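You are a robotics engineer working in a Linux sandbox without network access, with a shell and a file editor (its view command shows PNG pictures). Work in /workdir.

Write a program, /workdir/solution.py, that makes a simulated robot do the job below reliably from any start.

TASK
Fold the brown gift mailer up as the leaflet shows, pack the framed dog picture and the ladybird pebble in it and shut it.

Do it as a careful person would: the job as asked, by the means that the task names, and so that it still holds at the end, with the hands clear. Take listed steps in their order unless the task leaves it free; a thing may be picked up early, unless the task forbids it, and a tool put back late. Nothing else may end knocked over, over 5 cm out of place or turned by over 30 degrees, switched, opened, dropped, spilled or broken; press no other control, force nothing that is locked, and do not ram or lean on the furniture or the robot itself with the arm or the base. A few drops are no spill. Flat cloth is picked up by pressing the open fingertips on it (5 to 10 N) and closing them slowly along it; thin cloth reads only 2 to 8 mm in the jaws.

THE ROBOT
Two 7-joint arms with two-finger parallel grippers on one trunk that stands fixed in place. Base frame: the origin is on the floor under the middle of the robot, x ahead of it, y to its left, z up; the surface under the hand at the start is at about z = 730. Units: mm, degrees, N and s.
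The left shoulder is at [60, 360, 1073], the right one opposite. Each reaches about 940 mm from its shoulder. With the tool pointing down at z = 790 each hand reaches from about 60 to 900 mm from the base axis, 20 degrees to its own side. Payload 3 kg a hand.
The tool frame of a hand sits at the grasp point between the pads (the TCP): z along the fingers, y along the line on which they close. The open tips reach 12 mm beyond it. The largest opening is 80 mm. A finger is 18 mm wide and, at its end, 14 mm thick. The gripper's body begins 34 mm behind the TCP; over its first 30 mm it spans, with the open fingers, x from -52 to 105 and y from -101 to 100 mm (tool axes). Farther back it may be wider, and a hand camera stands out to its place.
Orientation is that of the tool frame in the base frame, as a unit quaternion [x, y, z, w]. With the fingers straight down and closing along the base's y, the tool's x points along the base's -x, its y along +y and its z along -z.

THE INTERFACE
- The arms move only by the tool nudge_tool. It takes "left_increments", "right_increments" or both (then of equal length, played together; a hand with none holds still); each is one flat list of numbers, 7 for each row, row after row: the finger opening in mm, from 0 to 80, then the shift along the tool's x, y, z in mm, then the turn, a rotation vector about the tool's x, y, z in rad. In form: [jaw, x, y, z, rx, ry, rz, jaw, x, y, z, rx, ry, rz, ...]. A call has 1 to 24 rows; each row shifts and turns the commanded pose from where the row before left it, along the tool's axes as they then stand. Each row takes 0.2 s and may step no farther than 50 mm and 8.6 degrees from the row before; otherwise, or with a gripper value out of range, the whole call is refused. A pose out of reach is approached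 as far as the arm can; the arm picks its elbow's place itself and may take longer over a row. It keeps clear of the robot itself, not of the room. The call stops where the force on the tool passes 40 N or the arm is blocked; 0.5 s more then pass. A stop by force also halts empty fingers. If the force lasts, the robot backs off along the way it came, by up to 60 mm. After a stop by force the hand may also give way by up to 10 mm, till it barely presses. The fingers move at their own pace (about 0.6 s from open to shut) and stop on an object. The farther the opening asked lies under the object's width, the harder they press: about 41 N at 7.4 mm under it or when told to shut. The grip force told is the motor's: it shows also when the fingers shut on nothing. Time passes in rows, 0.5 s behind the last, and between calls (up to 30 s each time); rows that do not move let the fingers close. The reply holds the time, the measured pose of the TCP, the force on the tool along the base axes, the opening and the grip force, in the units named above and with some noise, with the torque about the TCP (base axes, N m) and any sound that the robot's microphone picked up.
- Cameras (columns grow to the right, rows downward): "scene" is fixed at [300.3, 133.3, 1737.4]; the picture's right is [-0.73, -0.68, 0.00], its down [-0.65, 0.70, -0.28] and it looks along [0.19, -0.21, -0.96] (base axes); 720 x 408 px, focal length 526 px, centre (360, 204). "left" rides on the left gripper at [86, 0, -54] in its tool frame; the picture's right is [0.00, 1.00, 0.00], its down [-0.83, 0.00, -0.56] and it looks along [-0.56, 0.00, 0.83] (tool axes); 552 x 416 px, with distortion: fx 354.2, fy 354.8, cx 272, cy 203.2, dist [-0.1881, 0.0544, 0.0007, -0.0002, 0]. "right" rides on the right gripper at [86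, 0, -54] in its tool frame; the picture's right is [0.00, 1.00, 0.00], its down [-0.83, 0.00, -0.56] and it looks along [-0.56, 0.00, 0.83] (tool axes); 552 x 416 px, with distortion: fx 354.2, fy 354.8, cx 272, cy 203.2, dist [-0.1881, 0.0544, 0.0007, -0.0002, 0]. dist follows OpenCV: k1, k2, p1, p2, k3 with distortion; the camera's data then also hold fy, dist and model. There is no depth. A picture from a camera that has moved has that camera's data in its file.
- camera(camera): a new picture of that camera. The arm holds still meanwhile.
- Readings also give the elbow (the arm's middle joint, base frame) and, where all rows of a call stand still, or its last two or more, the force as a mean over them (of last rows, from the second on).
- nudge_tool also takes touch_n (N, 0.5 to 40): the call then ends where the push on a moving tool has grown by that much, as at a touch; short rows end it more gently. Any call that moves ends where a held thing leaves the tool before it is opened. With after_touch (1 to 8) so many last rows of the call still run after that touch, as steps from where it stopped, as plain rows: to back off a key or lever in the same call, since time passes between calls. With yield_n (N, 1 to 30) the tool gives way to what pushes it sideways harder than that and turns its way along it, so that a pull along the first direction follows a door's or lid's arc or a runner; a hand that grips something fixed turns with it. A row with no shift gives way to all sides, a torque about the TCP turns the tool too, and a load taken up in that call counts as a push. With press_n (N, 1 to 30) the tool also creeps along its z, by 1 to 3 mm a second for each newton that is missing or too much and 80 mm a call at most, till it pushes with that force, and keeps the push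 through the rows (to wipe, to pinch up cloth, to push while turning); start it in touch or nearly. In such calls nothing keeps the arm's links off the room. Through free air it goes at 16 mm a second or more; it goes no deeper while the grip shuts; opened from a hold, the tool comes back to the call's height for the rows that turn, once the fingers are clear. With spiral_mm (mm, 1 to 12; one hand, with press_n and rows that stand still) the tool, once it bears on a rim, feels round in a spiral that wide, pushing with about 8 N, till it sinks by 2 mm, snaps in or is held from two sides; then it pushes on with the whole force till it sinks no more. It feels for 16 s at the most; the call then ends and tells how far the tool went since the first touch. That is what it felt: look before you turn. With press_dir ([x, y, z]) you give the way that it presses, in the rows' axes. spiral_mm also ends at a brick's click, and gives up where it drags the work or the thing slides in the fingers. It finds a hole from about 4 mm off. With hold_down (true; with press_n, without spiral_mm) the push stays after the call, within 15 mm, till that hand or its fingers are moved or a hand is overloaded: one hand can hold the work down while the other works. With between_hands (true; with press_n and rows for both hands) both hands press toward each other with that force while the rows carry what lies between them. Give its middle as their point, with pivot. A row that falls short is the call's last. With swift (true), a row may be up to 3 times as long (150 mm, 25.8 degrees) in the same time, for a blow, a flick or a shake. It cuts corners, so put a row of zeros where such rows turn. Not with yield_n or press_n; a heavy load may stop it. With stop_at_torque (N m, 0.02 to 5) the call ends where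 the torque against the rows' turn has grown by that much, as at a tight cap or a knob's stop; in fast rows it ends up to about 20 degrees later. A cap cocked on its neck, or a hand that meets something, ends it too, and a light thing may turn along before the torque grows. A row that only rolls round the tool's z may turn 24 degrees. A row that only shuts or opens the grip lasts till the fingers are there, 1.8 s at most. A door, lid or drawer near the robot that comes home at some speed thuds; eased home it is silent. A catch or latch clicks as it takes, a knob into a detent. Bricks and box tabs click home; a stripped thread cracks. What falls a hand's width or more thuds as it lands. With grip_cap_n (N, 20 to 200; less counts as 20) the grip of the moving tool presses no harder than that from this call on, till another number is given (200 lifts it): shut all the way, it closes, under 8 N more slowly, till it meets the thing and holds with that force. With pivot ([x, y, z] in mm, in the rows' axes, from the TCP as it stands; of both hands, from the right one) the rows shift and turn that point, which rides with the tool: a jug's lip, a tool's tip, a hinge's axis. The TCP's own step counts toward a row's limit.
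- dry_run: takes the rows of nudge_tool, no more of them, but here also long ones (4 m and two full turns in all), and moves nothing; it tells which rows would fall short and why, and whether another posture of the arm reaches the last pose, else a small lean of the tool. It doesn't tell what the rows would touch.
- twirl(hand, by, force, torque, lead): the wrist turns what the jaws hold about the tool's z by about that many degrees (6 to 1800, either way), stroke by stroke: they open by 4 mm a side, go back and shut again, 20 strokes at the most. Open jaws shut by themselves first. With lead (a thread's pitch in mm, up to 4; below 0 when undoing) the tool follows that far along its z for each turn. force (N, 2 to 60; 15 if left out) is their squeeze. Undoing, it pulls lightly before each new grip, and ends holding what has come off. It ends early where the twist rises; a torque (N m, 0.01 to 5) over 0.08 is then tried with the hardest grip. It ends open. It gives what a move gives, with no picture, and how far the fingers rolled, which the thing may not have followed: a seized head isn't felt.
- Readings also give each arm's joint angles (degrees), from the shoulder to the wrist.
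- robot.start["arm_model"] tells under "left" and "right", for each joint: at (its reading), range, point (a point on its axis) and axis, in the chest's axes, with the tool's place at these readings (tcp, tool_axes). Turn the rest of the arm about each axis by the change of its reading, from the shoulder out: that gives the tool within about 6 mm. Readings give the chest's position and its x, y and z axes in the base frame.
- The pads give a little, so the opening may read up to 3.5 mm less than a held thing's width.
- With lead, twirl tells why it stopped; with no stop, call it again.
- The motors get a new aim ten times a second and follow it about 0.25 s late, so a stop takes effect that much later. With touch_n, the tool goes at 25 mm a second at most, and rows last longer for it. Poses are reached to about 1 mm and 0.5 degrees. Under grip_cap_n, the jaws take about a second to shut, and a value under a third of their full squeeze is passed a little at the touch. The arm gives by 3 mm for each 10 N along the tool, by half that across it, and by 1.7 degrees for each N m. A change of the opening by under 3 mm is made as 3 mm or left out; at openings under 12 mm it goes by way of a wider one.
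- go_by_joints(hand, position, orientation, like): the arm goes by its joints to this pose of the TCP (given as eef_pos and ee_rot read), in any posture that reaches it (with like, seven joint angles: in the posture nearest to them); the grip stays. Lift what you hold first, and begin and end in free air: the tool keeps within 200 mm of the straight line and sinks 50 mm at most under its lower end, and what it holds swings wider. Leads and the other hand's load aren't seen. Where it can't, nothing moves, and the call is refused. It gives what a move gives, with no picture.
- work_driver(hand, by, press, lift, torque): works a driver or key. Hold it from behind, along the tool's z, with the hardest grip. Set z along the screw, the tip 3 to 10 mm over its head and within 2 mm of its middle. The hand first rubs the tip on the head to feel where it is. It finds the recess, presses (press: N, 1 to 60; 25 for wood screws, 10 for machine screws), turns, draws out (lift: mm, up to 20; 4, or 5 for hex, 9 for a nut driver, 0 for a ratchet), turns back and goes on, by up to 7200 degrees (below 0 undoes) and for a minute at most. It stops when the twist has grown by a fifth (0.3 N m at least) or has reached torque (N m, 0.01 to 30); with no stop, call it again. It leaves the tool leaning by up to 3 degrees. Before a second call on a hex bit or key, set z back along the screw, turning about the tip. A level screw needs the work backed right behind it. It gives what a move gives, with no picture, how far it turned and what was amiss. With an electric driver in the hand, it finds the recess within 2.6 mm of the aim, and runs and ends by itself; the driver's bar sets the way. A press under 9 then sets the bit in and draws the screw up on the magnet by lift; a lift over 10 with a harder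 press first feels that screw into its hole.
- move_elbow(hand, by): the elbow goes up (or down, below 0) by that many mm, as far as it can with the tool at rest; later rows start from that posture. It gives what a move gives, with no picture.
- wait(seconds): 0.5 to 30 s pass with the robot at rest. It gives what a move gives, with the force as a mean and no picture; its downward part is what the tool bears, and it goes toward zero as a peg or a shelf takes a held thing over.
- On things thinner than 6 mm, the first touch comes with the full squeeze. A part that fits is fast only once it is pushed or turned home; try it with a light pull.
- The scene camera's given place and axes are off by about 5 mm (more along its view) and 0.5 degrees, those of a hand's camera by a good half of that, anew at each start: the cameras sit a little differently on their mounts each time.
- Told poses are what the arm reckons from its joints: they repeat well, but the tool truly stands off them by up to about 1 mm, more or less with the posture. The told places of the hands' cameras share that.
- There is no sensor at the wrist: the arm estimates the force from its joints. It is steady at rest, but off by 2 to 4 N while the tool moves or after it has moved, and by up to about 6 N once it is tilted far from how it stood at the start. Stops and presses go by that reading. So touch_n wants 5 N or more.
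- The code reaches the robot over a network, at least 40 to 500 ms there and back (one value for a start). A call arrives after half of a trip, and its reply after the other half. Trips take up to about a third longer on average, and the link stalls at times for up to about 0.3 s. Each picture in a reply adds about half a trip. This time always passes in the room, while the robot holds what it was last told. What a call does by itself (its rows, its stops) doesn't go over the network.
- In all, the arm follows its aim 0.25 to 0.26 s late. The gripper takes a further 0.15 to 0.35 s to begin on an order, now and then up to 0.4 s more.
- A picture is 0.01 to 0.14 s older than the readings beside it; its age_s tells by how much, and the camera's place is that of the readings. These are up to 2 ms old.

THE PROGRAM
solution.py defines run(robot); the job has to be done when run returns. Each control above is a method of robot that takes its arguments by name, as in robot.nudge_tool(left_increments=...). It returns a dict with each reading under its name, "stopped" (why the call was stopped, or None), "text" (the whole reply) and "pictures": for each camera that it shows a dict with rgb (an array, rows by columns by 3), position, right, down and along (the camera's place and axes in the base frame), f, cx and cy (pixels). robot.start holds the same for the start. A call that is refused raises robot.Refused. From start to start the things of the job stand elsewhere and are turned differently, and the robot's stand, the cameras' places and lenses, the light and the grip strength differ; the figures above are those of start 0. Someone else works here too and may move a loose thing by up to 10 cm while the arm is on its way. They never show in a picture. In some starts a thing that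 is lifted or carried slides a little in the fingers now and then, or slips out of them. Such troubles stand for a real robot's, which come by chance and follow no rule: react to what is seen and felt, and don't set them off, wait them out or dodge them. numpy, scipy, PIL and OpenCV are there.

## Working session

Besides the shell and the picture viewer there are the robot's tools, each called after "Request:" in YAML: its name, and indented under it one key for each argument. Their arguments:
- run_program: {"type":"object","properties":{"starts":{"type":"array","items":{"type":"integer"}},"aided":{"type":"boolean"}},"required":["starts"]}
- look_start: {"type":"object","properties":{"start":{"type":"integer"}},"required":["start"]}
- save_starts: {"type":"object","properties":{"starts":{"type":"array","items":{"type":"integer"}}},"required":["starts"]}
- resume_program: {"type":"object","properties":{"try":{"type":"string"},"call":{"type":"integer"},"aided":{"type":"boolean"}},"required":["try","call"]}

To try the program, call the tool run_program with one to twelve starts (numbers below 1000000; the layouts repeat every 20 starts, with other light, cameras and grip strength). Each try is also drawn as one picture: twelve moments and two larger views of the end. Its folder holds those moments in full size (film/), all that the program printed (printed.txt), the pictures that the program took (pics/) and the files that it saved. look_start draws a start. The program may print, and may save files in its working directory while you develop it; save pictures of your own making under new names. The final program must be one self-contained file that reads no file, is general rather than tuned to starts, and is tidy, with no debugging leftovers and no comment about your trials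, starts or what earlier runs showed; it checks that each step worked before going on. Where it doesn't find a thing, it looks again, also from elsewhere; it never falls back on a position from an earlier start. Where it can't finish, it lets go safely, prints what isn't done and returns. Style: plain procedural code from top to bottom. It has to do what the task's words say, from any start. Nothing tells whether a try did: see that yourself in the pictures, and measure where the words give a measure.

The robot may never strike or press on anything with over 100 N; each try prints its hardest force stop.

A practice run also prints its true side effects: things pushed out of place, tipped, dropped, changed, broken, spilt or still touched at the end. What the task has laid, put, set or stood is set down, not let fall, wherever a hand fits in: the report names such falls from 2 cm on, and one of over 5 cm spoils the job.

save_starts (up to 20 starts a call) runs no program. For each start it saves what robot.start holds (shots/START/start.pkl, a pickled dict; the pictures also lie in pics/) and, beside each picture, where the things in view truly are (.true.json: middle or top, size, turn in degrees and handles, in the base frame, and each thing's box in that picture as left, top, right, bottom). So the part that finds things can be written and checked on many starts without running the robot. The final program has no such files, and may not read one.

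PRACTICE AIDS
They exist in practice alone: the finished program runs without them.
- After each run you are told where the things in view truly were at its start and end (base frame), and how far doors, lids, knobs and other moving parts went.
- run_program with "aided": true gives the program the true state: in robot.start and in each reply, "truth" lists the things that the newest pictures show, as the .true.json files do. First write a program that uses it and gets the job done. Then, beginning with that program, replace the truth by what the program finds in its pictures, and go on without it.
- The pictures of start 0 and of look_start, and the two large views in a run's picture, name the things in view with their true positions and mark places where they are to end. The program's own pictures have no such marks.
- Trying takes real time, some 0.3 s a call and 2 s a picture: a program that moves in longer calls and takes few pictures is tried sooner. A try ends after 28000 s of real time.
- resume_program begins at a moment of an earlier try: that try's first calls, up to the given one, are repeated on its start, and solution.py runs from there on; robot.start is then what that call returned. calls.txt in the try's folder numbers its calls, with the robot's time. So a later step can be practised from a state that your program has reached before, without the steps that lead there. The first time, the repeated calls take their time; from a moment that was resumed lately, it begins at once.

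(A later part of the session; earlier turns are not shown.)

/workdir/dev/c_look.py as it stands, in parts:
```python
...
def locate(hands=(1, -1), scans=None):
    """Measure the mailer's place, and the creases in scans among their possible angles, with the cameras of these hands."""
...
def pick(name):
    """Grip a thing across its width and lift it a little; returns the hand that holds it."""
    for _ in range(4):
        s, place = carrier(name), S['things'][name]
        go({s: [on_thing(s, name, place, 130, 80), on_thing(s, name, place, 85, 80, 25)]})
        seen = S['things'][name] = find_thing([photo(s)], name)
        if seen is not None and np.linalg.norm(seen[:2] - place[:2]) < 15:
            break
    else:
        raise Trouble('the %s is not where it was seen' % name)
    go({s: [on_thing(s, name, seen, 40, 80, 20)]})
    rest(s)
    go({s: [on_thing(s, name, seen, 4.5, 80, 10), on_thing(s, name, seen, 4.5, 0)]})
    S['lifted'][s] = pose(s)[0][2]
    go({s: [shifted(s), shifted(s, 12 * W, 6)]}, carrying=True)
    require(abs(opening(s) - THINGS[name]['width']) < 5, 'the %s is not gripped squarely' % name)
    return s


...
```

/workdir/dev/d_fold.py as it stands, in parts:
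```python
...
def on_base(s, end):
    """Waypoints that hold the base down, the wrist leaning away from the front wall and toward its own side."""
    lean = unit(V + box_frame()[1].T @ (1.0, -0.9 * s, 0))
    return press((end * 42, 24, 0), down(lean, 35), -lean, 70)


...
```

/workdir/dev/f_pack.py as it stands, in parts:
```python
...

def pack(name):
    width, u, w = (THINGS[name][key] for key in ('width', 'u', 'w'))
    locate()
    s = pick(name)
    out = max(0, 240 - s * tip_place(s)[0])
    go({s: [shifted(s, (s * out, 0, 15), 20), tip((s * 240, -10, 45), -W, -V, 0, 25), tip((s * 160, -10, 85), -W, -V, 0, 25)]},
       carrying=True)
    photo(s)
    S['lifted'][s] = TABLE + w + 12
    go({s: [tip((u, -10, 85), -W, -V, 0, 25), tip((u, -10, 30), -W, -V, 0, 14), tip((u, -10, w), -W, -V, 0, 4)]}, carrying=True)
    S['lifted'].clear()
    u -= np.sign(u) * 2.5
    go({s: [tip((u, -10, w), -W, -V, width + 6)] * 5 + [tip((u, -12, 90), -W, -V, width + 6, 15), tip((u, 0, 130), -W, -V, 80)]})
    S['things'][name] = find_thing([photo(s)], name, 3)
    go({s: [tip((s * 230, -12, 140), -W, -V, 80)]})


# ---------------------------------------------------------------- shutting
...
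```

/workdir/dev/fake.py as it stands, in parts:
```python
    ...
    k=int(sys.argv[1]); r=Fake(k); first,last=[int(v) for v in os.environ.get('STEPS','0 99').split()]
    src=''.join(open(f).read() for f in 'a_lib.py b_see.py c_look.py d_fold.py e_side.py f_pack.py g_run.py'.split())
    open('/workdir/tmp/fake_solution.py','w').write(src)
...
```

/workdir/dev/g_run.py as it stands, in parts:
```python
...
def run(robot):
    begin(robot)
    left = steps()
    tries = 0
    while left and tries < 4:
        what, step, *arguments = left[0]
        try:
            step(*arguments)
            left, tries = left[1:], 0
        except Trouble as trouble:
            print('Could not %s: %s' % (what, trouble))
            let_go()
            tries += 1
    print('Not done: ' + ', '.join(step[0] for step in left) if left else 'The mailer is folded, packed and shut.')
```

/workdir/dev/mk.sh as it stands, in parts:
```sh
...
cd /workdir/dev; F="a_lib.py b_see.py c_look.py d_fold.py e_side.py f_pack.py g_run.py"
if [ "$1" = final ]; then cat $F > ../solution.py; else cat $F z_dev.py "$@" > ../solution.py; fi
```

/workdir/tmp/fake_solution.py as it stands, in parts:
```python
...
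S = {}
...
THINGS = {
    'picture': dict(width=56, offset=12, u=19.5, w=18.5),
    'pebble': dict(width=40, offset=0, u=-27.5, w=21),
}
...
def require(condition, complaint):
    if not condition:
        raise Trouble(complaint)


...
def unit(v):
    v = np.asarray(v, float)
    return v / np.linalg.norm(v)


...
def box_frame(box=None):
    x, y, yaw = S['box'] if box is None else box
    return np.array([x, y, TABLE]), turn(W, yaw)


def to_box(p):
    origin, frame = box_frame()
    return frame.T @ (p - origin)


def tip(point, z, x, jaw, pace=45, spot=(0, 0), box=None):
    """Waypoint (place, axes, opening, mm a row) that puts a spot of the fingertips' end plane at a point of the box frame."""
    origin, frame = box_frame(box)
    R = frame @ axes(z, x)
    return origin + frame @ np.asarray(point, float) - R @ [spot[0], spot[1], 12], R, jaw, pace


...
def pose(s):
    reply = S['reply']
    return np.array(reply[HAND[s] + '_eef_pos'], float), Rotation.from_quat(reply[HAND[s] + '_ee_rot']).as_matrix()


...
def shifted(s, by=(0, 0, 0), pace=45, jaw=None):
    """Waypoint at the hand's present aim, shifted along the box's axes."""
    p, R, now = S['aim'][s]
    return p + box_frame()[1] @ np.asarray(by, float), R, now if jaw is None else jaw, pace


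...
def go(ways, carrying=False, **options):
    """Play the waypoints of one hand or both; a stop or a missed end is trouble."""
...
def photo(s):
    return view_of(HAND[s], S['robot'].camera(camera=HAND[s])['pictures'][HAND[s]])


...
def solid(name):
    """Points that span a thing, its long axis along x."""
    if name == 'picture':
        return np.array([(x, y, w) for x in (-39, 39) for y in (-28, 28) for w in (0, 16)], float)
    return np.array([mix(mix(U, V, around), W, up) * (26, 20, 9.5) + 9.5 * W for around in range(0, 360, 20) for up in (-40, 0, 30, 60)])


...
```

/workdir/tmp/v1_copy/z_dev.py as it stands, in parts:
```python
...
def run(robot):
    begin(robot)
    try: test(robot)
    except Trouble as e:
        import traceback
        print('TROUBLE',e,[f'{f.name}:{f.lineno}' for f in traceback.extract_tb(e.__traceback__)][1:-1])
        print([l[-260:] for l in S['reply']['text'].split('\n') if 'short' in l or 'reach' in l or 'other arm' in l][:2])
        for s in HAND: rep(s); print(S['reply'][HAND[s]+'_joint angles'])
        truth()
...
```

```bash
cd /workdir/dev; python3 - <<'EOF'
def rep(f,a,b,n=1):
    s=open(f).read(); assert s.count(a)==n,(f,a,s.count(a)); open(f,'w').write(s.replace(a,b))
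rep('d_fold.py','''    lean = unit(V + box_frame()[1].T @ (1.0, -0.9 * s, 0))
''','''    u, v, _ = V + box_frame()[1].T @ (1.0, -0.9 * s, 0)
    lean = unit([u * (u * end > 0), v, 0])
''')
EOF
python3 ff.py fold_front,place_mailer | grep -v "| |$"; MORE=1 python3 ff.py fold_front,place_mailer | grep -v "| |$"; for k in 12 11; do python3 fake.py $k; done
```

```text
11 [494, 174, -142] |arms=15 |
12 [448, -43, 136] |hands=11(hLbody-Rcamera) |
17 [491, 106, -144] |arms=40 |
 x [450, -40, -20] |arms=31 |
 x [450, -40, 10] |joint=9(r4) |
 x [450, -40, 40] |hands=11(hLcamera-Rbody) |
 x [450, -40, 70] |arms=9 hands=6(hLcamera-Rbody) |
 x [450, -40, 100] |arms=16 hands=7(hLbody-Rcamera) |
 x [450, -40, 130] |hands=9(hLbody-Rcamera) |
 x [520, 130, -170] |arms=-18 |
 x [520, 130, -140] |arms=41 |
 x [520, 130, -110] |arms=33 |
 x [520, 130, 40] |hands=11(hLcamera-Rbody) |
 x [520, 130, 70] |arms=38 hands=6(hLcamera-Rbody) |
 x [520, 130, 100] |arms=-21 hands=7(hLbody-Rcamera) |
 x [520, 130, 130] |arms=4 hands=9(hLbody-Rcamera) |
start 12 calls 255 rows 1718
start 11 calls 248 rows 1684call 26 ['fold_front:702'] {'arms': (15, 24, '')} [-6, 24, 20, 149, 26, -1, -156]
call 27 ['fold_front:704'] {'arms': (22, 1, '')} [-20, -1, 25, 152, 24, 23, -159]
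```

```bash
cd /workdir/dev; python3 - <<'EOF'
def rep(f,a,b,n=1):
    s=open(f).read(); assert s.count(a)==n,(f,a,s.count(a)); open(f,'w').write(s.replace(a,b))
rep('f_pack.py','''def pack(name):
    width, u, w = (THINGS[name][key] for key in ('width', 'u', 'w'))
    locate()
''','''def packed(name):
    """Whether a thing was last seen in the box, clear of where the tuck flap and the wings go."""
    if S['things'][name] is None:
        return False
    origin, frame = box_frame(S['things'][name])
    points = np.array([to_box(origin + frame @ point) for point in solid(name)])
    return np.abs(points[:, 0]).max() < 71 and points[:, 1].min() > -46 and points[:, 1].max() < 56


def pack(name):
    width, u, w = (THINGS[name][key] for key in ('width', 'u', 'w'))
    locate()
    if packed(name):
        return
''')
rep('f_pack.py','''    go({s: [tip((s * 230, -12, 140), -W, -V, 80)]})
''','''    go({s: [tip((s * 230, -12, 140), -W, -V, 80)]})
    require(packed(name), 'the %s does not lie well in the box' % name)
''')
rep('c_look.py',"    S['lifted'][s] = pose(s)[0][2]\n    go({s: [shifted(s), shifted(s, 12 * W, 6)]}, carrying=True)\n","    S['lifted'][s] = pose(s)[0][2]\n    go({s: [shifted(s), shifted(s, 12 * W, 6)]}, carrying=True)\n    photo(s)\n")
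rep('g_run.py',"except Trouble as trouble:","except (Trouble, robot.Refused) as trouble:")
rep('z_dev.py',"except Trouble as e:","except (Trouble,robot.Refused) as e:")
rep('z_dev.py',"tries=2","tries=3")
EOF
./mk.sh; python3 fake.py 4
```

```text
start 4 calls 248 rows 1679
```

Request:
run_program:
  starts: [13,12,11,4,2,8]
  aided: true

```text
start 13: the program ran to its end; ended at 708 s after 334 calls; force stops 0; side effects: none; picture: runs/054_start13/film.png
truly, at the start (base frame, mm): brown gift mailer middle [452.0, -41.0, 731.0], turned -94.0 degrees; framed dog picture middle [523.0, -290.0, 738.0], turned -141.0 degrees; brown gift mailer inside top [456.0, -41.0, 733.0], turned -94.0 degrees; ladybird pebble middle [536.0, 242.0, 740.0], turned -96.0 degrees; brown gift mailer right inner wall middle [438.0, -218.0, 731.0], turned to -0.0 degrees (shut 90.0, open 0.0); brown gift mailer left lid wing middle [619.0, 40.0, 731.0], turned to 0.0 degrees (shut 90.0, open 0.0); brown gift mailer right wall top middle [441.0, -187.0, 731.0], turned to -0.0 degrees (shut 90.0, open 0.0); brown gift mailer left back ear middle [539.0, 55.0, 731.0], turned to 0.0 degrees (shut 90.0, open 0.0); brown gift mailer right outer wall middle [443.0, -154.0, 731.0], turned to -0.0 degrees (shut 90.0, open 0.0); brown gift mailer right back ear middle [523.0, -149.0, 731.0], turned to 0.0 degrees (shut 90.0, open 0.0); brown gift mailer left inner wall middle [465.0, 136.0, 731.0], turned to -0.0 degrees (shut 90.0, open 0.0); brown gift mailer left wall top middle [463.0, 104.0, 731.0], turned to -0.0 degrees (shut 90.0, open 0.0); brown gift mailer left outer wall middle [460.0, 72.0, 731.0], turned to -0.0 degrees (shut 90.0, open 0.0); brown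 gift mailer right lid wing middle [605.0, -146.0, 731.0], turned to 0.0 degrees (shut 90.0, open 0.0); brown gift mailer right front ear middle [365.0, -137.0, 731.0], turned to -0.0 degrees (shut 90.0, open 0.0); mailer leaflet middle [871.0, 3.0, 863.0], turned -89.0 degrees
truly, at the end (base frame, mm): brown gift mailer middle [434.0, -1.0, 731.0], turned -90.0 degrees; framed dog picture middle [433.0, -25.0, 741.0], turned -178.0 degrees; brown gift mailer inside top [438.0, -1.0, 733.0], turned -90.0 degrees; ladybird pebble middle [429.0, 24.0, 743.0], turned 17.0 degrees; brown gift mailer left lid wing middle [482.0, 93.0, 840.0], turned to -0.1 degrees (shut 90.0, open 0.0); brown gift mailer right lid wing middle [483.0, -94.0, 841.0], turned to -0.2 degrees (shut 90.0, open 0.0); brown gift mailer tuck flap middle [478.0, -1.0, 916.0], turned to -0.5 degrees (shut 90.0, open 0.0); yellow painted t-shirt middle [745.0, 358.0, 759.0], its own corners (two of the hem, then the upper outer ends) [[667.0, 355.0, 731.0], [739.0, 363.0, 731.0], [795.0, 261.0, 731.0], [691.0, 436.0, 731.0]], the middle of its top edge [830.0, 337.0, 735.0], 21% lying open; teal painting smock middle [749.0, -367.0, 754.0], its own corners (two of the hem, then the upper outer ends) [[762.0, -271.0, 735.0], [837.0, -453.0, 733.0], [774.0, -410.0, 738.0], [694.0, -372.0, 733.0]], the middle of its top edge [815.0, -343.0, 731.0], 20% lying open; brown gift mailer left wall top middle [433.0, 79.0, 791.0], turned to 89.5 degrees (shut 90.0, open 0.0); brown gift mailer right wall top middle [434.0, -81.0, 791.0], turned to 90.0 degrees (shut 90.0, open 0.0); brown gift mailer lid middle [483.0, -1.0, 840.0], turned to 4.8 degrees (shut 90.0, open 0.0); brown gift mailer right outer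 wall middle [435.0, -85.0, 761.0], turned to 89.5 degrees (shut 90.0, open 0.0); brown gift mailer left inner wall middle [433.0, 75.0, 762.0], turned to 89.8 degrees (shut 90.0, open 0.0)
truly, parts that move: brown gift mailer right inner wall turns from 90 (shut) to 0 (open) degrees: -0 at the start, -0 to 110.9 on the way, 89.3 at the end; brown gift mailer left lid wing turns from 90 (shut) to 0 (open) degrees: 0 at the start, -0.1 to 0.1 on the way, -0.1 at the end; brown gift mailer right wall top turns from 90 (shut) to 0 (open) degrees: -0 at the start, -0.6 to 99.3 on the way, 90 at the end; brown gift mailer left back ear turns from 90 (shut) to 0 (open) degrees: 0 at the start, -27.1 to 159.1 on the way, 89.4 at the end; brown gift mailer right outer wall turns from 90 (shut) to 0 (open) degrees: -0 at the start, -2.4 to 90.4 on the way, 89.5 at the end; brown gift mailer right back ear turns from 90 (shut) to 0 (open) degrees: 0 at the start, -27.1 to 161.3 on the way, 89.4 at the end; brown gift mailer left inner wall turns from 90 (shut) to 0 (open) degrees: -0 at the start, -0 to 108.5 on the way, 89.8 at the end; brown gift mailer left wall top turns from 90 (shut) to 0 (open) degrees: -0 at the start, -0 to 98.9 on the way, 89.5 at the end
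TROUBLE 3 fold the front wall call 54 the front panel stands at only 6 degrees ['fold_front:708', 'check_fold:547']
TROUBLE 11 pack the pebble call 288 the pebble does not lie well in the box ['pack:1032']
TROUBLE 11 pack the pebble call 307 the pebble is not to be seen ['pack:1020', 'pick:591', 'carrier:584']
TROUBLE 11 pack the pebble call 329 the pebble is not to be seen ['pack:1020', 'pick:591', 'carrier:584']
GAVE UP

start 12: the program ran to its end; ended at 837 s after 386 calls; force stops 3, the hardest at 40 N; side effects: none; picture: runs/054_start12/film.png
truly, at the start (base frame, mm): brown gift mailer middle [448.0, -43.0, 731.0], turned 136.0 degrees; framed dog picture middle [543.0, -303.0, 738.0], turned -65.0 degrees; brown gift mailer inside top [445.0, -46.0, 733.0], turned 136.0 degrees; ladybird pebble middle [524.0, 272.0, 740.0], turned -81.0 degrees; brown gift mailer left back ear middle [467.0, -171.0, 731.0], turned to 0.0 degrees (shut 90.0, open 0.0); brown gift mailer left lid wing middle [405.0, -224.0, 731.0], turned to 0.0 degrees (shut 90.0, open 0.0); brown gift mailer right front ear middle [429.0, 85.0, 731.0], turned to -0.0 degrees (shut 90.0, open 0.0); brown gift mailer left wall top middle [554.0, -144.0, 731.0], turned to -0.0 degrees (shut 90.0, open 0.0); brown gift mailer left outer wall middle [530.0, -121.0, 731.0], turned to -0.0 degrees (shut 90.0, open 0.0); brown gift mailer left inner wall middle [577.0, -166.0, 731.0], turned to -0.0 degrees (shut 90.0, open 0.0); brown gift mailer back wall middle [392.0, -102.0, 731.0], turned to -0.0 degrees (shut 90.0, open 0.0); brown gift mailer front wall middle [504.0, 15.0, 731.0], turned to 0.0 degrees (shut 90.0, open 0.0); brown gift mailer lid middle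 [337.0, -159.0, 731.0], turned to -0.0 degrees (shut 90.0, open 0.0); brown gift mailer left front ear middle [577.0, -56.0, 731.0], turned to -0.0 degrees (shut 90.0, open 0.0); brown gift mailer right outer wall middle [366.0, 35.0, 731.0], turned to -0.0 degrees (shut 90.0, open 0.0); brown gift mailer right wall top middle [343.0, 57.0, 731.0], turned to -0.0 degrees (shut 90.0, open 0.0)
truly, at the end (base frame, mm): brown gift mailer middle [441.0, 2.0, 731.0], turned -89.0 degrees; framed dog picture middle [442.0, -18.0, 741.0], turned -177.0 degrees; brown gift mailer inside top [445.0, 3.0, 733.0], turned -89.0 degrees; ladybird pebble middle [432.0, 30.0, 743.0], turned 19.0 degrees; brown gift mailer left lid wing middle [487.0, 97.0, 841.0], turned to -0.0 degrees (shut 90.0, open 0.0); brown gift mailer right lid wing middle [492.0, -90.0, 841.0], turned to -0.5 degrees (shut 90.0, open 0.0); brown gift mailer tuck flap middle [485.0, 4.0, 916.0], turned to -0.6 degrees (shut 90.0, open 0.0); yellow painted t-shirt middle [745.0, 359.0, 760.0], its own corners (two of the hem, then the upper outer ends) [[667.0, 355.0, 731.0], [739.0, 363.0, 731.0], [795.0, 261.0, 731.0], [691.0, 436.0, 731.0]], the middle of its top edge [830.0, 337.0, 735.0], 21% lying open; teal painting smock middle [749.0, -367.0, 754.0], its own corners (two of the hem, then the upper outer ends) [[762.0, -271.0, 735.0], [837.0, -453.0, 733.0], [774.0, -410.0, 738.0], [694.0, -372.0, 733.0]], the middle of its top edge [815.0, -343.0, 731.0], 20% lying open; brown gift mailer right wall top middle [442.0, -78.0, 790.0], turned to 91.7 degrees (shut 90.0, open 0.0); brown gift mailer left wall top middle [439.0, 83.0, 791.0], turned to 88.9 degrees (shut 90.0, open 0.0); brown gift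 mailer lid middle [490.0, 4.0, 840.0], turned to 4.4 degrees (shut 90.0, open 0.0); brown gift mailer right outer wall middle [443.0, -81.0, 761.0], turned to 89.5 degrees (shut 90.0, open 0.0); brown gift mailer left outer wall middle [439.0, 86.0, 761.0], turned to 89.5 degrees (shut 90.0, open 0.0); brown gift mailer left inner wall middle [439.0, 79.0, 762.0], turned to 90.4 degrees (shut 90.0, open 0.0)
truly, parts that move: brown gift mailer left back ear turns from 90 (shut) to 0 (open) degrees: 0 at the start, -27.1 to 161.9 on the way, 89.4 at the end; brown gift mailer left lid wing turns from 90 (shut) to 0 (open) degrees: 0 at the start, 0 to 0.9 on the way, -0 at the end; brown gift mailer right front ear turns from 90 (shut) to 0 (open) degrees: -0 at the start, -0 to 162.5 on the way, 89.4 at the end; brown gift mailer left wall top turns from 90 (shut) to 0 (open) degrees: -0 at the start, -0 to 99 on the way, 88.9 at the end; brown gift mailer left outer wall turns from 90 (shut) to 0 (open) degrees: -0 at the start, -0 to 90.3 on the way, 89.5 at the end; brown gift mailer left inner wall turns from 90 (shut) to 0 (open) degrees: -0 at the start, -0.1 to 108.5 on the way, 90.4 at the end; brown gift mailer back wall turns from 90 (shut) to 0 (open) degrees: -0 at the start, -0.2 to 147.6 on the way, 89.3 at the end; brown gift mailer front wall turns from 90 (shut) to 0 (open) degrees: 0 at the start, 0 to 126.7 on the way, 89.3 at the end
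TROUBLE 6 fold the right ears call 134 stopped in row 10 (left hand): the force on the tool passed its limit at 40 N (the readings are from after the stop); the commande ['fold_ears:908', 'fold_front_ear:879']
TROUBLE 9 lock the right side call 244 stopped (left hand): the force on the tool passed its limit at 40 N (the readings are from after the stop); the commanded pose is  ['fold_side:993', 'raise_side:943', 'ready:202']
TROUBLE 9 lock the right side call 280 stopped in row 14 (left hand): the force on the tool passed its limit at 40 N (the readings are from after the stop); the commande ['fold_side:997', 'close_side:975']
TROUBLE 11 pack the pebble call 340 the pebble does not lie well in the box ['pack:1032']
TROUBLE 11 pack the pebble call 359 the pebble is not to be seen ['pack:1020', 'pick:591', 'carrier:584']
TROUBLE 11 pack the pebble call 381 the pebble is not to be seen ['pack:1020', 'pick:591', 'carrier:584']
GAVE UP

start 11: the program ran to its end; ended at 745 s after 308 calls; force stops 1, the hardest at 51 N; side effects: gift pebble was dropped, not set down; ladybird pebble was let fall 5 cm into its place; picture: runs/054_start11/film.png
truly, at the start (base frame, mm): brown gift mailer middle [494.0, 174.0, 731.0], turned -142.0 degrees; framed dog picture middle [586.0, -260.0, 738.0], turned 95.0 degrees; brown gift mailer inside top [496.0, 171.0, 733.0], turned -142.0 degrees; ladybird pebble middle [549.0, 356.0, 740.0], turned -92.0 degrees; teal painting smock middle [749.0, -267.0, 754.0], its own corners (two of the hem, then the upper outer ends) [[762.0, -171.0, 735.0], [837.0, -353.0, 733.0], [773.0, -310.0, 738.0], [694.0, -273.0, 733.0]], the middle of its top edge [815.0, -243.0, 731.0], 20% lying open; brown gift mailer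 tuck flap middle [640.0, -11.0, 731.0], turned to -0.0 degrees (shut 90.0, open 0.0); mailer leaflet middle [840.0, 61.0, 863.0], turned -89.0 degrees; brown gift mailer right lid wing middle [520.0, -10.0, 731.0], turned to 0.0 degrees (shut 90.0, open 0.0); brown gift mailer left front ear middle [524.0, 300.0, 731.0], turned to -0.0 degrees (shut 90.0, open 0.0); brown gift mailer lid middle [593.0, 48.0, 731.0], turned to -0.0 degrees (shut 90.0, open 0.0); brown gift mailer left inner wall middle [633.0, 285.0, 731.0], turned to -0.0 degrees (shut 90.0, open 0.0); brown gift mailer left wall top middle [608.0, 265.0, 731.0], turned to -0.0 degrees (shut 90.0, open 0.0); brown gift mailer left outer wall middle [582.0, 244.0, 731.0], turned to -0.0 degrees (shut 90.0, open 0.0); yellow painted t-shirt middle [746.0, 459.0, 762.0], its own corners (two of the hem, then the upper outer ends) [[667.0, 455.0, 731.0], [739.0, 463.0, 731.0], [795.0, 361.0, 731.0], [691.0, 536.0, 731.0]], the middle of its top edge [830.0, 437.0, 735.0], 20% lying open; brown gift mailer left lid wing middle [667.0, 106.0, 731.0], turned to 0.0 degrees (shut 90.0, open 0.0); brown gift mailer front wall middle [443.0, 237.0, 731.0], turned to 0.0 degrees (shut 90.0, open 0.0)
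truly, at the end (base frame, mm): brown gift mailer middle [436.0, -32.0, 731.0], turned -96.0 degrees; framed dog picture middle [436.0, -51.0, 741.0], turned -6.0 degrees; brown gift mailer inside top [440.0, -32.0, 733.0], turned -96.0 degrees; brown gift mailer right lid wing middle [475.0, -129.0, 841.0], turned to -0.0 degrees (shut 90.0, open 0.0); brown gift mailer tuck flap middle [480.0, -36.0, 916.0], turned to -0.0 degrees (shut 90.0, open 0.0); brown gift mailer left lid wing middle [494.0, 57.0, 841.0], turned to -0.1 degrees (shut 90.0, open 0.0); teal painting smock middle [749.0, -267.0, 754.0], its own corners (two of the hem, then the upper outer ends) [[762.0, -171.0, 735.0], [837.0, -353.0, 733.0], [773.0, -310.0, 738.0], [694.0, -273.0, 733.0]], the middle of its top edge [815.0, -243.0, 731.0], 20% lying open; brown gift mailer lid middle [485.0, -36.0, 840.0], turned to 4.5 degrees (shut 90.0, open 0.0); brown gift mailer right wall top middle [428.0, -111.0, 791.0], turned to 90.1 degrees (shut 90.0, open 0.0); yellow painted t-shirt middle [746.0, 459.0, 762.0], its own corners (two of the hem, then the upper outer ends) [[667.0, 455.0, 731.0], [739.0, 463.0, 731.0], [795.0, 361.0, 731.0], [691.0, 536.0, 731.0]], the middle of its top edge [830.0, 437.0, 735.0], 20% lying open; brown gift mailer right outer wall middle [428.0, -115.0, 761.0], turned to 89.5 degrees (shut 90.0, open 0.0); brown gift mailer right inner wall middle [428.0, -108.0, 762.0], turned to 89.2 degrees (shut 90.0, open 0.0); brown gift mailer left wall top middle [444.0, 48.0, 790.0], turned to 94.2 degrees (shut 90.0, open 0.0)
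truly, parts that move: brown gift mailer tuck flap turns from 90 (shut) to 0 (open) degrees: -0 at the start, -4.3 to 0.5 on the way, -0 at the end; brown gift mailer right lid wing turns from 90 (shut) to 0 (open) degrees: 0 at the start, 0 to 0.1 on the way, -0 at the end; brown gift mailer left front ear turns from 90 (shut) to 0 (open) degrees: -0 at the start, -0 to 161.3 on the way, 89.4 at the end; brown gift mailer lid turns from 90 (shut) to 0 (open) degrees: -0 at the start, -0 to 20.7 on the way, 4.5 at the end; brown gift mailer left inner wall turns from 90 (shut) to 0 (open) degrees: -0 at the start, -0 to 98.7 on the way, 85.1 at the end; brown gift mailer left wall top turns from 90 (shut) to 0 (open) degrees: -0 at the start, -0.1 to 98.7 on the way, 94.2 at the end; brown gift mailer left outer wall turns from 90 (shut) to 0 (open) degrees: -0 at the start, -0.1 to 90.5 on the way, 89.5 at the end; brown gift mailer left lid wing turns from 90 (shut) to 0 (open) degrees: 0 at the start, -0.2 to 0.4 on the way, -0.1 at the end
TROUBLE 11 pack the pebble call 259 stopped in row 11 (left hand): the force on the tool passed its limit at 51 N (the readings are from after the stop); the commande ['pack:1026']
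TROUBLE 11 pack the pebble call 281 the pebble is not to be seen ['pack:1020', 'pick:591', 'carrier:584']
TROUBLE 11 pack the pebble call 303 the pebble is not to be seen ['pack:1020', 'pick:591', 'carrier:584']
GAVE UP

start 4: the program ran to its end; ended at 730 s after 308 calls; force stops 0; side effects: none; picture: runs/054_start4/film.png
truly, at the start (base frame, mm): brown gift mailer middle [530.0, 83.0, 731.0], turned -101.0 degrees; framed dog picture middle [569.0, -217.0, 738.0], turned -160.0 degrees; brown gift mailer inside top [534.0, 82.0, 733.0], turned -101.0 degrees; ladybird pebble middle [595.0, 335.0, 740.0], turned -106.0 degrees; brown gift mailer right inner wall middle [495.0, -92.0, 731.0], turned to -0.0 degrees (shut 90.0, open 0.0); brown gift mailer right wall top middle [501.0, -60.0, 731.0], turned to -0.0 degrees (shut 90.0, open 0.0); brown gift mailer right back ear middle [588.0, -33.0, 731.0], turned to 0.0 degrees (shut 90.0, open 0.0); brown gift mailer right outer wall middle [508.0, -28.0, 731.0], turned to -0.0 degrees (shut 90.0, open 0.0); brown gift mailer right lid wing middle [669.0, -41.0, 731.0], turned to 0.0 degrees (shut 90.0, open 0.0); brown gift mailer left inner wall middle [566.0, 257.0, 731.0], turned to -0.0 degrees (shut 90.0, open 0.0); brown gift mailer right front ear middle [432.0, -2.0, 731.0], turned to -0.0 degrees (shut 90.0, open 0.0); brown gift mailer left wall top middle [559.0, 226.0, 731.0], turned to -0.0 degrees (shut 90.0, open 0.0); brown gift mailer left front ear middle [473.0, 199.0, 731.0], turned to -0.0 degrees (shut 90.0, open 0.0); brown gift mailer back wall middle [610.0, 67.0, 731.0], turned to -0.0 degrees (shut 90.0, open 0.0); brown gift mailer left outer wall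 middle [553.0, 194.0, 731.0], turned to -0.0 degrees (shut 90.0, open 0.0); brown gift mailer lid middle [688.0, 51.0, 731.0], turned to -0.0 degrees (shut 90.0, open 0.0)
truly, at the end (base frame, mm): brown gift mailer middle [441.0, -3.0, 731.0], turned -93.0 degrees; framed dog picture middle [443.0, -25.0, 741.0], turned 179.0 degrees; brown gift mailer inside top [445.0, -3.0, 733.0], turned -93.0 degrees; ladybird pebble middle [432.0, 24.0, 743.0], turned 9.0 degrees; brown gift mailer right lid wing middle [486.0, -99.0, 841.0], turned to -0.3 degrees (shut 90.0, open 0.0); brown gift mailer left lid wing middle [494.0, 88.0, 840.0], turned to 0.1 degrees (shut 90.0, open 0.0); brown gift mailer tuck flap middle [485.0, -5.0, 916.0], turned to -0.7 degrees (shut 90.0, open 0.0); brown gift mailer right wall top middle [438.0, -83.0, 791.0], turned to 89.8 degrees (shut 90.0, open 0.0); brown gift mailer left wall top middle [445.0, 77.0, 791.0], turned to 89.0 degrees (shut 90.0, open 0.0); teal painting smock middle [799.0, -317.0, 754.0], its own corners (two of the hem, then the upper outer ends) [[812.0, -221.0, 735.0], [887.0, -403.0, 733.0], [824.0, -360.0, 738.0], [744.0, -322.0, 733.0]], the middle of its top edge [865.0, -293.0, 731.0], 20% lying open; brown gift mailer lid middle [490.0, -5.0, 840.0], turned to 5.0 degrees (shut 90.0, open 0.0); yellow painted t-shirt middle [796.0, 410.0, 762.0], its own corners (two of the hem, then the upper outer ends) [[717.0, 405.0, 731.0], [789.0, 414.0, 731.0], [845.0, 311.0, 731.0], [741.0, 486.0, 731.0]], the middle of its top edge [880.0, 387.0, 735.0], 20% lying open; brown gift mailer right outer wall middle [437.0, -86.0, 761.0], turned to 89.5 degrees (shut 90.0, open 0.0); brown gift mailer left outer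 wall middle [445.0, 81.0, 761.0], turned to 89.5 degrees (shut 90.0, open 0.0); brown gift mailer left inner wall middle [445.0, 73.0, 762.0], turned to 90.3 degrees (shut 90.0, open 0.0)
truly, parts that move: brown gift mailer right inner wall turns from 90 (shut) to 0 (open) degrees: -0 at the start, -0 to 107.9 on the way, 89.5 at the end; brown gift mailer right wall top turns from 90 (shut) to 0 (open) degrees: -0 at the start, -0.6 to 99.4 on the way, 89.8 at the end; brown gift mailer right back ear turns from 90 (shut) to 0 (open) degrees: 0 at the start, -23.7 to 159.8 on the way, 89.4 at the end; brown gift mailer right outer wall turns from 90 (shut) to 0 (open) degrees: -0 at the start, -2 to 90.4 on the way, 89.5 at the end; brown gift mailer right lid wing turns from 90 (shut) to 0 (open) degrees: 0 at the start, -0.3 to 0.2 on the way, -0.3 at the end; brown gift mailer left inner wall turns from 90 (shut) to 0 (open) degrees: -0 at the start, -0 to 110.4 on the way, 90.3 at the end; brown gift mailer right front ear turns from 90 (shut) to 0 (open) degrees: -0 at the start, -0 to 164.9 on the way, 89.4 at the end; brown gift mailer left wall top turns from 90 (shut) to 0 (open) degrees: -0 at the start, -0.1 to 91.3 on the way, 89 at the end
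TROUBLE 11 pack the pebble call 262 the pebble does not lie well in the box ['pack:1032']
TROUBLE 11 pack the pebble call 281 the pebble is not to be seen ['pack:1020', 'pick:591', 'carrier:584']
TROUBLE 11 pack the pebble call 303 the pebble is not to be seen ['pack:1020', 'pick:591', 'carrier:584']
GAVE UP

start 2: the program ran to its end; ended at 647 s after 323 calls; force stops 0; side effects: none; picture: runs/054_start2/film.png
truly, at the start (base frame, mm): brown gift mailer middle [400.0, 138.0, 731.0], turned -90.0 degrees; framed dog picture middle [509.0, -187.0, 738.0], turned 154.0 degrees; brown gift mailer inside top [404.0, 138.0, 733.0], turned -90.0 degrees; ladybird pebble middle [506.0, 359.0, 740.0], turned -99.0 degrees; brown gift mailer left inner wall middle [402.0, 316.0, 731.0], turned to -0.0 degrees (shut 90.0, open 0.0); brown gift mailer left wall top middle [401.0, 284.0, 731.0], turned to -0.0 degrees (shut 90.0, open 0.0); brown gift mailer left outer wall middle [401.0, 251.0, 731.0], turned to -0.0 degrees (shut 90.0, open 0.0); brown gift mailer left back ear middle [481.0, 240.0, 731.0], turned to 0.0 degrees (shut 90.0, open 0.0); brown gift mailer left front ear middle [322.0, 241.0, 731.0], turned to -0.0 degrees (shut 90.0, open 0.0); brown gift mailer left lid wing middle [562.0, 231.0, 731.0], turned to 0.0 degrees (shut 90.0, open 0.0); brown gift mailer right inner wall middle [399.0, -39.0, 731.0], turned to -0.0 degrees (shut 90.0, open 0.0); brown gift mailer right wall top middle [399.0, -7.0, 731.0], turned to -0.0 degrees (shut 90.0, open 0.0); brown gift mailer back wall middle [482.0, 138.0, 731.0], turned to -0.0 degrees (shut 90.0, open 0.0); brown gift mailer right outer wall middle [399.0, 25.0,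 731.0], turned to -0.0 degrees (shut 90.0, open 0.0); brown gift mailer front wall middle [320.0, 139.0, 731.0], turned to 0.0 degrees (shut 90.0, open 0.0); brown gift mailer right back ear middle [479.0, 35.0, 731.0], turned to 0.0 degrees (shut 90.0, open 0.0)
truly, at the end (base frame, mm): brown gift mailer middle [443.0, 1.0, 731.0], turned -91.0 degrees; framed dog picture middle [444.0, -21.0, 741.0], turned 180.0 degrees; brown gift mailer right lid wing middle [490.0, -94.0, 841.0], turned to -0.0 degrees (shut 90.0, open 0.0); teal painting smock middle [699.0, -267.0, 754.0], its own corners (two of the hem, then the upper outer ends) [[712.0, -171.0, 735.0], [787.0, -353.0, 733.0], [723.0, -310.0, 738.0], [644.0, -273.0, 733.0]], the middle of its top edge [765.0, -243.0, 731.0], 20% lying open; yellow painted t-shirt middle [696.0, 459.0, 762.0], its own corners (two of the hem, then the upper outer ends) [[617.0, 455.0, 731.0], [689.0, 463.0, 731.0], [745.0, 361.0, 731.0], [641.0, 536.0, 731.0]], the middle of its top edge [780.0, 437.0, 735.0], 20% lying open; brown gift mailer right wall top middle [441.0, -80.0, 791.0], turned to 89.4 degrees (shut 90.0, open 0.0); brown gift mailer lid middle [492.0, -1.0, 840.0], turned to 4.7 degrees (shut 90.0, open 0.0); brown gift mailer left outer wall middle [445.0, 84.0, 761.0], turned to 89.5 degrees (shut 90.0, open 0.0); brown gift mailer right outer wall middle [441.0, -83.0, 761.0], turned to 89.5 degrees (shut 90.0, open 0.0)
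truly, parts that move: brown gift mailer left inner wall turns from 90 (shut) to 0 (open) degrees: -0 at the start, -0 to 107.7 on the way, 90.1 at the end; brown gift mailer left wall top turns from 90 (shut) to 0 (open) degrees: -0 at the start, -0 to 99.2 on the way, 89.2 at the end; brown gift mailer left outer wall turns from 90 (shut) to 0 (open) degrees: -0 at the start, -0 to 90.4 on the way, 89.5 at the end; brown gift mailer left back ear turns from 90 (shut) to 0 (open) degrees: 0 at the start, -27 to 162.9 on the way, 89.4 at the end; brown gift mailer left front ear turns from 90 (shut) to 0 (open) degrees: -0 at the start, -0 to 162.9 on the way, 89.4 at the end; brown gift mailer left lid wing turns from 90 (shut) to 0 (open) degrees: 0 at the start, -0.2 to 0.1 on the way, -0.2 at the end; brown gift mailer right inner wall turns from 90 (shut) to 0 (open) degrees: -0 at the start, -0 to 103.5 on the way, 89.9 at the end; brown gift mailer right wall top turns from 90 (shut) to 0 (open) degrees: -0 at the start, -0.6 to 99.3 on the way, 89.4 at the end
TROUBLE 11 pack the pebble call 277 the pebble does not lie well in the box ['pack:1032']
TROUBLE 11 pack the pebble call 296 the pebble is not to be seen ['pack:1020', 'pick:591', 'carrier:584']
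TROUBLE 11 pack the pebble call 318 the pebble is not to be seen ['pack:1020', 'pick:591', 'carrier:584']
GAVE UP

start 8: the program ran to its end; ended at 714 s after 324 calls; force stops 0; side effects: none; picture: runs/054_start8/film.png
truly, at the start (base frame, mm): brown gift mailer middle [432.0, 39.0, 731.0], turned -32.0 degrees; framed dog picture middle [472.0, -279.0, 738.0], turned -119.0 degrees; brown gift mailer inside top [434.0, 42.0, 733.0], turned -32.0 degrees; ladybird pebble middle [493.0, 337.0, 740.0], turned -86.0 degrees; brown gift mailer tuck flap middle [556.0, 240.0, 731.0], turned to -0.0 degrees (shut 90.0, open 0.0); brown gift mailer lid middle [516.0, 176.0, 731.0], turned to -0.0 degrees (shut 90.0, open 0.0); brown gift mailer left lid wing middle [437.0, 225.0, 731.0], turned to 0.0 degrees (shut 90.0, open 0.0); yellow painted t-shirt middle [696.0, 410.0, 762.0], its own corners (two of the hem, then the upper outer ends) [[617.0, 405.0, 731.0], [689.0, 414.0, 731.0], [745.0, 311.0, 731.0], [641.0, 486.0, 731.0]], the middle of its top edge [780.0, 387.0, 735.0], 20% lying open; brown gift mailer right lid wing middle [596.0, 127.0, 731.0], turned to 0.0 degrees (shut 90.0, open 0.0); brown gift mailer back wall middle [475.0, 108.0, 731.0], turned to -0.0 degrees (shut 90.0, open 0.0); brown gift mailer left back ear middle [386.0, 160.0, 731.0], turned to 0.0 degrees (shut 90.0, open 0.0); brown gift mailer right back ear middle [561.0, 53.0, 731.0], turned to 0.0 degrees (shut 90.0, open 0.0); teal painting smock middle [699.0, -317.0, 754.0], its own corners (two of the hem, then the upper outer ends) [[712.0, -221.0, 735.0], [787.0, -403.0, 733.0], [724.0, -360.0, 738.0], [644.0, -322.0, 733.0]], the middle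 of its top edge [765.0, -293.0, 731.0], 20% lying open; brown gift mailer right front ear middle [478.0, -82.0, 731.0], turned to -0.0 degrees (shut 90.0, open 0.0); brown gift mailer right inner wall middle [583.0, -54.0, 731.0], turned to -0.0 degrees (shut 90.0, open 0.0); brown gift mailer left outer wall middle [336.0, 98.0, 731.0], turned to -0.0 degrees (shut 90.0, open 0.0)
truly, at the end (base frame, mm): brown gift mailer middle [443.0, 1.0, 731.0], turned -90.0 degrees; framed dog picture middle [443.0, -19.0, 741.0], turned -178.0 degrees; brown gift mailer inside top [447.0, 1.0, 733.0], turned -90.0 degrees; ladybird pebble middle [436.0, 29.0, 743.0], turned 12.0 degrees; brown gift mailer left lid wing middle [491.0, 95.0, 841.0], turned to -0.1 degrees (shut 90.0, open 0.0); brown gift mailer right lid wing middle [493.0, -92.0, 841.0], turned to -0.4 degrees (shut 90.0, open 0.0); teal painting smock middle [699.0, -317.0, 754.0], its own corners (two of the hem, then the upper outer ends) [[712.0, -221.0, 735.0], [787.0, -403.0, 733.0], [724.0, -360.0, 738.0], [644.0, -322.0, 733.0]], the middle of its top edge [765.0, -293.0, 731.0], 20% lying open; yellow painted t-shirt middle [696.0, 410.0, 762.0], its own corners (two of the hem, then the upper outer ends) [[617.0, 405.0, 731.0], [689.0, 414.0, 731.0], [745.0, 311.0, 731.0], [641.0, 486.0, 731.0]], the middle of its top edge [780.0, 387.0, 735.0], 20% lying open; brown gift mailer tuck flap middle [487.0, 1.0, 916.0], turned to -0.4 degrees (shut 90.0, open 0.0); brown gift mailer left wall top middle [443.0, 81.0, 791.0], turned to 89.0 degrees (shut 90.0, open 0.0); brown gift mailer right wall top middle [444.0, -79.0, 790.0], turned to 91.2 degrees (shut 90.0, open 0.0); brown gift mailer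 lid middle [492.0, 1.0, 840.0], turned to 4.7 degrees (shut 90.0, open 0.0); brown gift mailer left outer wall middle [443.0, 84.0, 761.0], turned to 89.5 degrees (shut 90.0, open 0.0); brown gift mailer right outer wall middle [444.0, -83.0, 761.0], turned to 89.5 degrees (shut 90.0, open 0.0); brown gift mailer left inner wall middle [443.0, 77.0, 762.0], turned to 90.3 degrees (shut 90.0, open 0.0)
truly, parts that move: brown gift mailer tuck flap turns from 90 (shut) to 0 (open) degrees: -0 at the start, -4.1 to 0.6 on the way, -0.4 at the end; brown gift mailer lid turns from 90 (shut) to 0 (open) degrees: -0 at the start, -0 to 18.3 on the way, 4.7 at the end; brown gift mailer left lid wing turns from 90 (shut) to 0 (open) degrees: 0 at the start, -0.1 to 0.3 on the way, -0.1 at the end; brown gift mailer right lid wing turns from 90 (shut) to 0 (open) degrees: 0 at the start, -0.4 to 0.1 on the way, -0.4 at the end; brown gift mailer back wall turns from 90 (shut) to 0 (open) degrees: -0 at the start, -0.4 to 148.3 on the way, 89.2 at the end; brown gift mailer left back ear turns from 90 (shut) to 0 (open) degrees: 0 at the start, -27.8 to 159.6 on the way, 89.4 at the end; brown gift mailer right back ear turns from 90 (shut) to 0 (open) degrees: 0 at the start, -27.8 to 162.7 on the way, 89.4 at the end; brown gift mailer right front ear turns from 90 (shut) to 0 (open) degrees: -0 at the start, -0 to 163.5 on the way, 89.4 at the end
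TROUBLE 11 pack the pebble call 278 the pebble does not lie well in the box ['pack:1032']
TROUBLE 11 pack the pebble call 297 the pebble is not to be seen ['pack:1020', 'pick:591', 'carrier:584']
TROUBLE 11 pack the pebble call 319 the pebble is not to be seen ['pack:1020', 'pick:591', 'carrier:584']
GAVE UP
```

```bash
cd /workdir; ls; ls dev; wc -l dev/*.py; ls runs | tail -20
```

```text
dev
pics
runs
shots
solution.py
start0
tmp
a_lib.py
b_see.py
c_look.py
d_fold.py
e_side.py
f_pack.py
fake.py
fam.py
ff.py
fx.sh
g_run.py
kin.py
mk.sh
model.py
old
opt.py
r1.py
st.py
t1.py
tr.sh
vis.py
vt.py
x1.py
xrun.py
z_dev.py
  215 dev/a_lib.py
  275 dev/b_see.py
  139 dev/c_look.py
  206 dev/d_fold.py
  166 dev/e_side.py
  140 dev/f_pack.py
  109 dev/fake.py
   14 dev/fam.py
   22 dev/ff.py
   54 dev/g_run.py
  112 dev/kin.py
   46 dev/model.py
   37 dev/opt.py
   30 dev/r1.py
    7 dev/st.py
   16 dev/t1.py
   19 dev/vis.py
   46 dev/vt.py
    8 dev/x1.py
    4 dev/xrun.py
   57 dev/z_dev.py
 1722 total
046_start13
047_start1
047_start11
047_start12
047_start17
047_start6
047_start8
048_start12
048_start17
049_start13
050_start13
051_start13
052_start13
053_start13
054_start11
054_start12
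054_start13
054_start2
054_start4
054_start8
```

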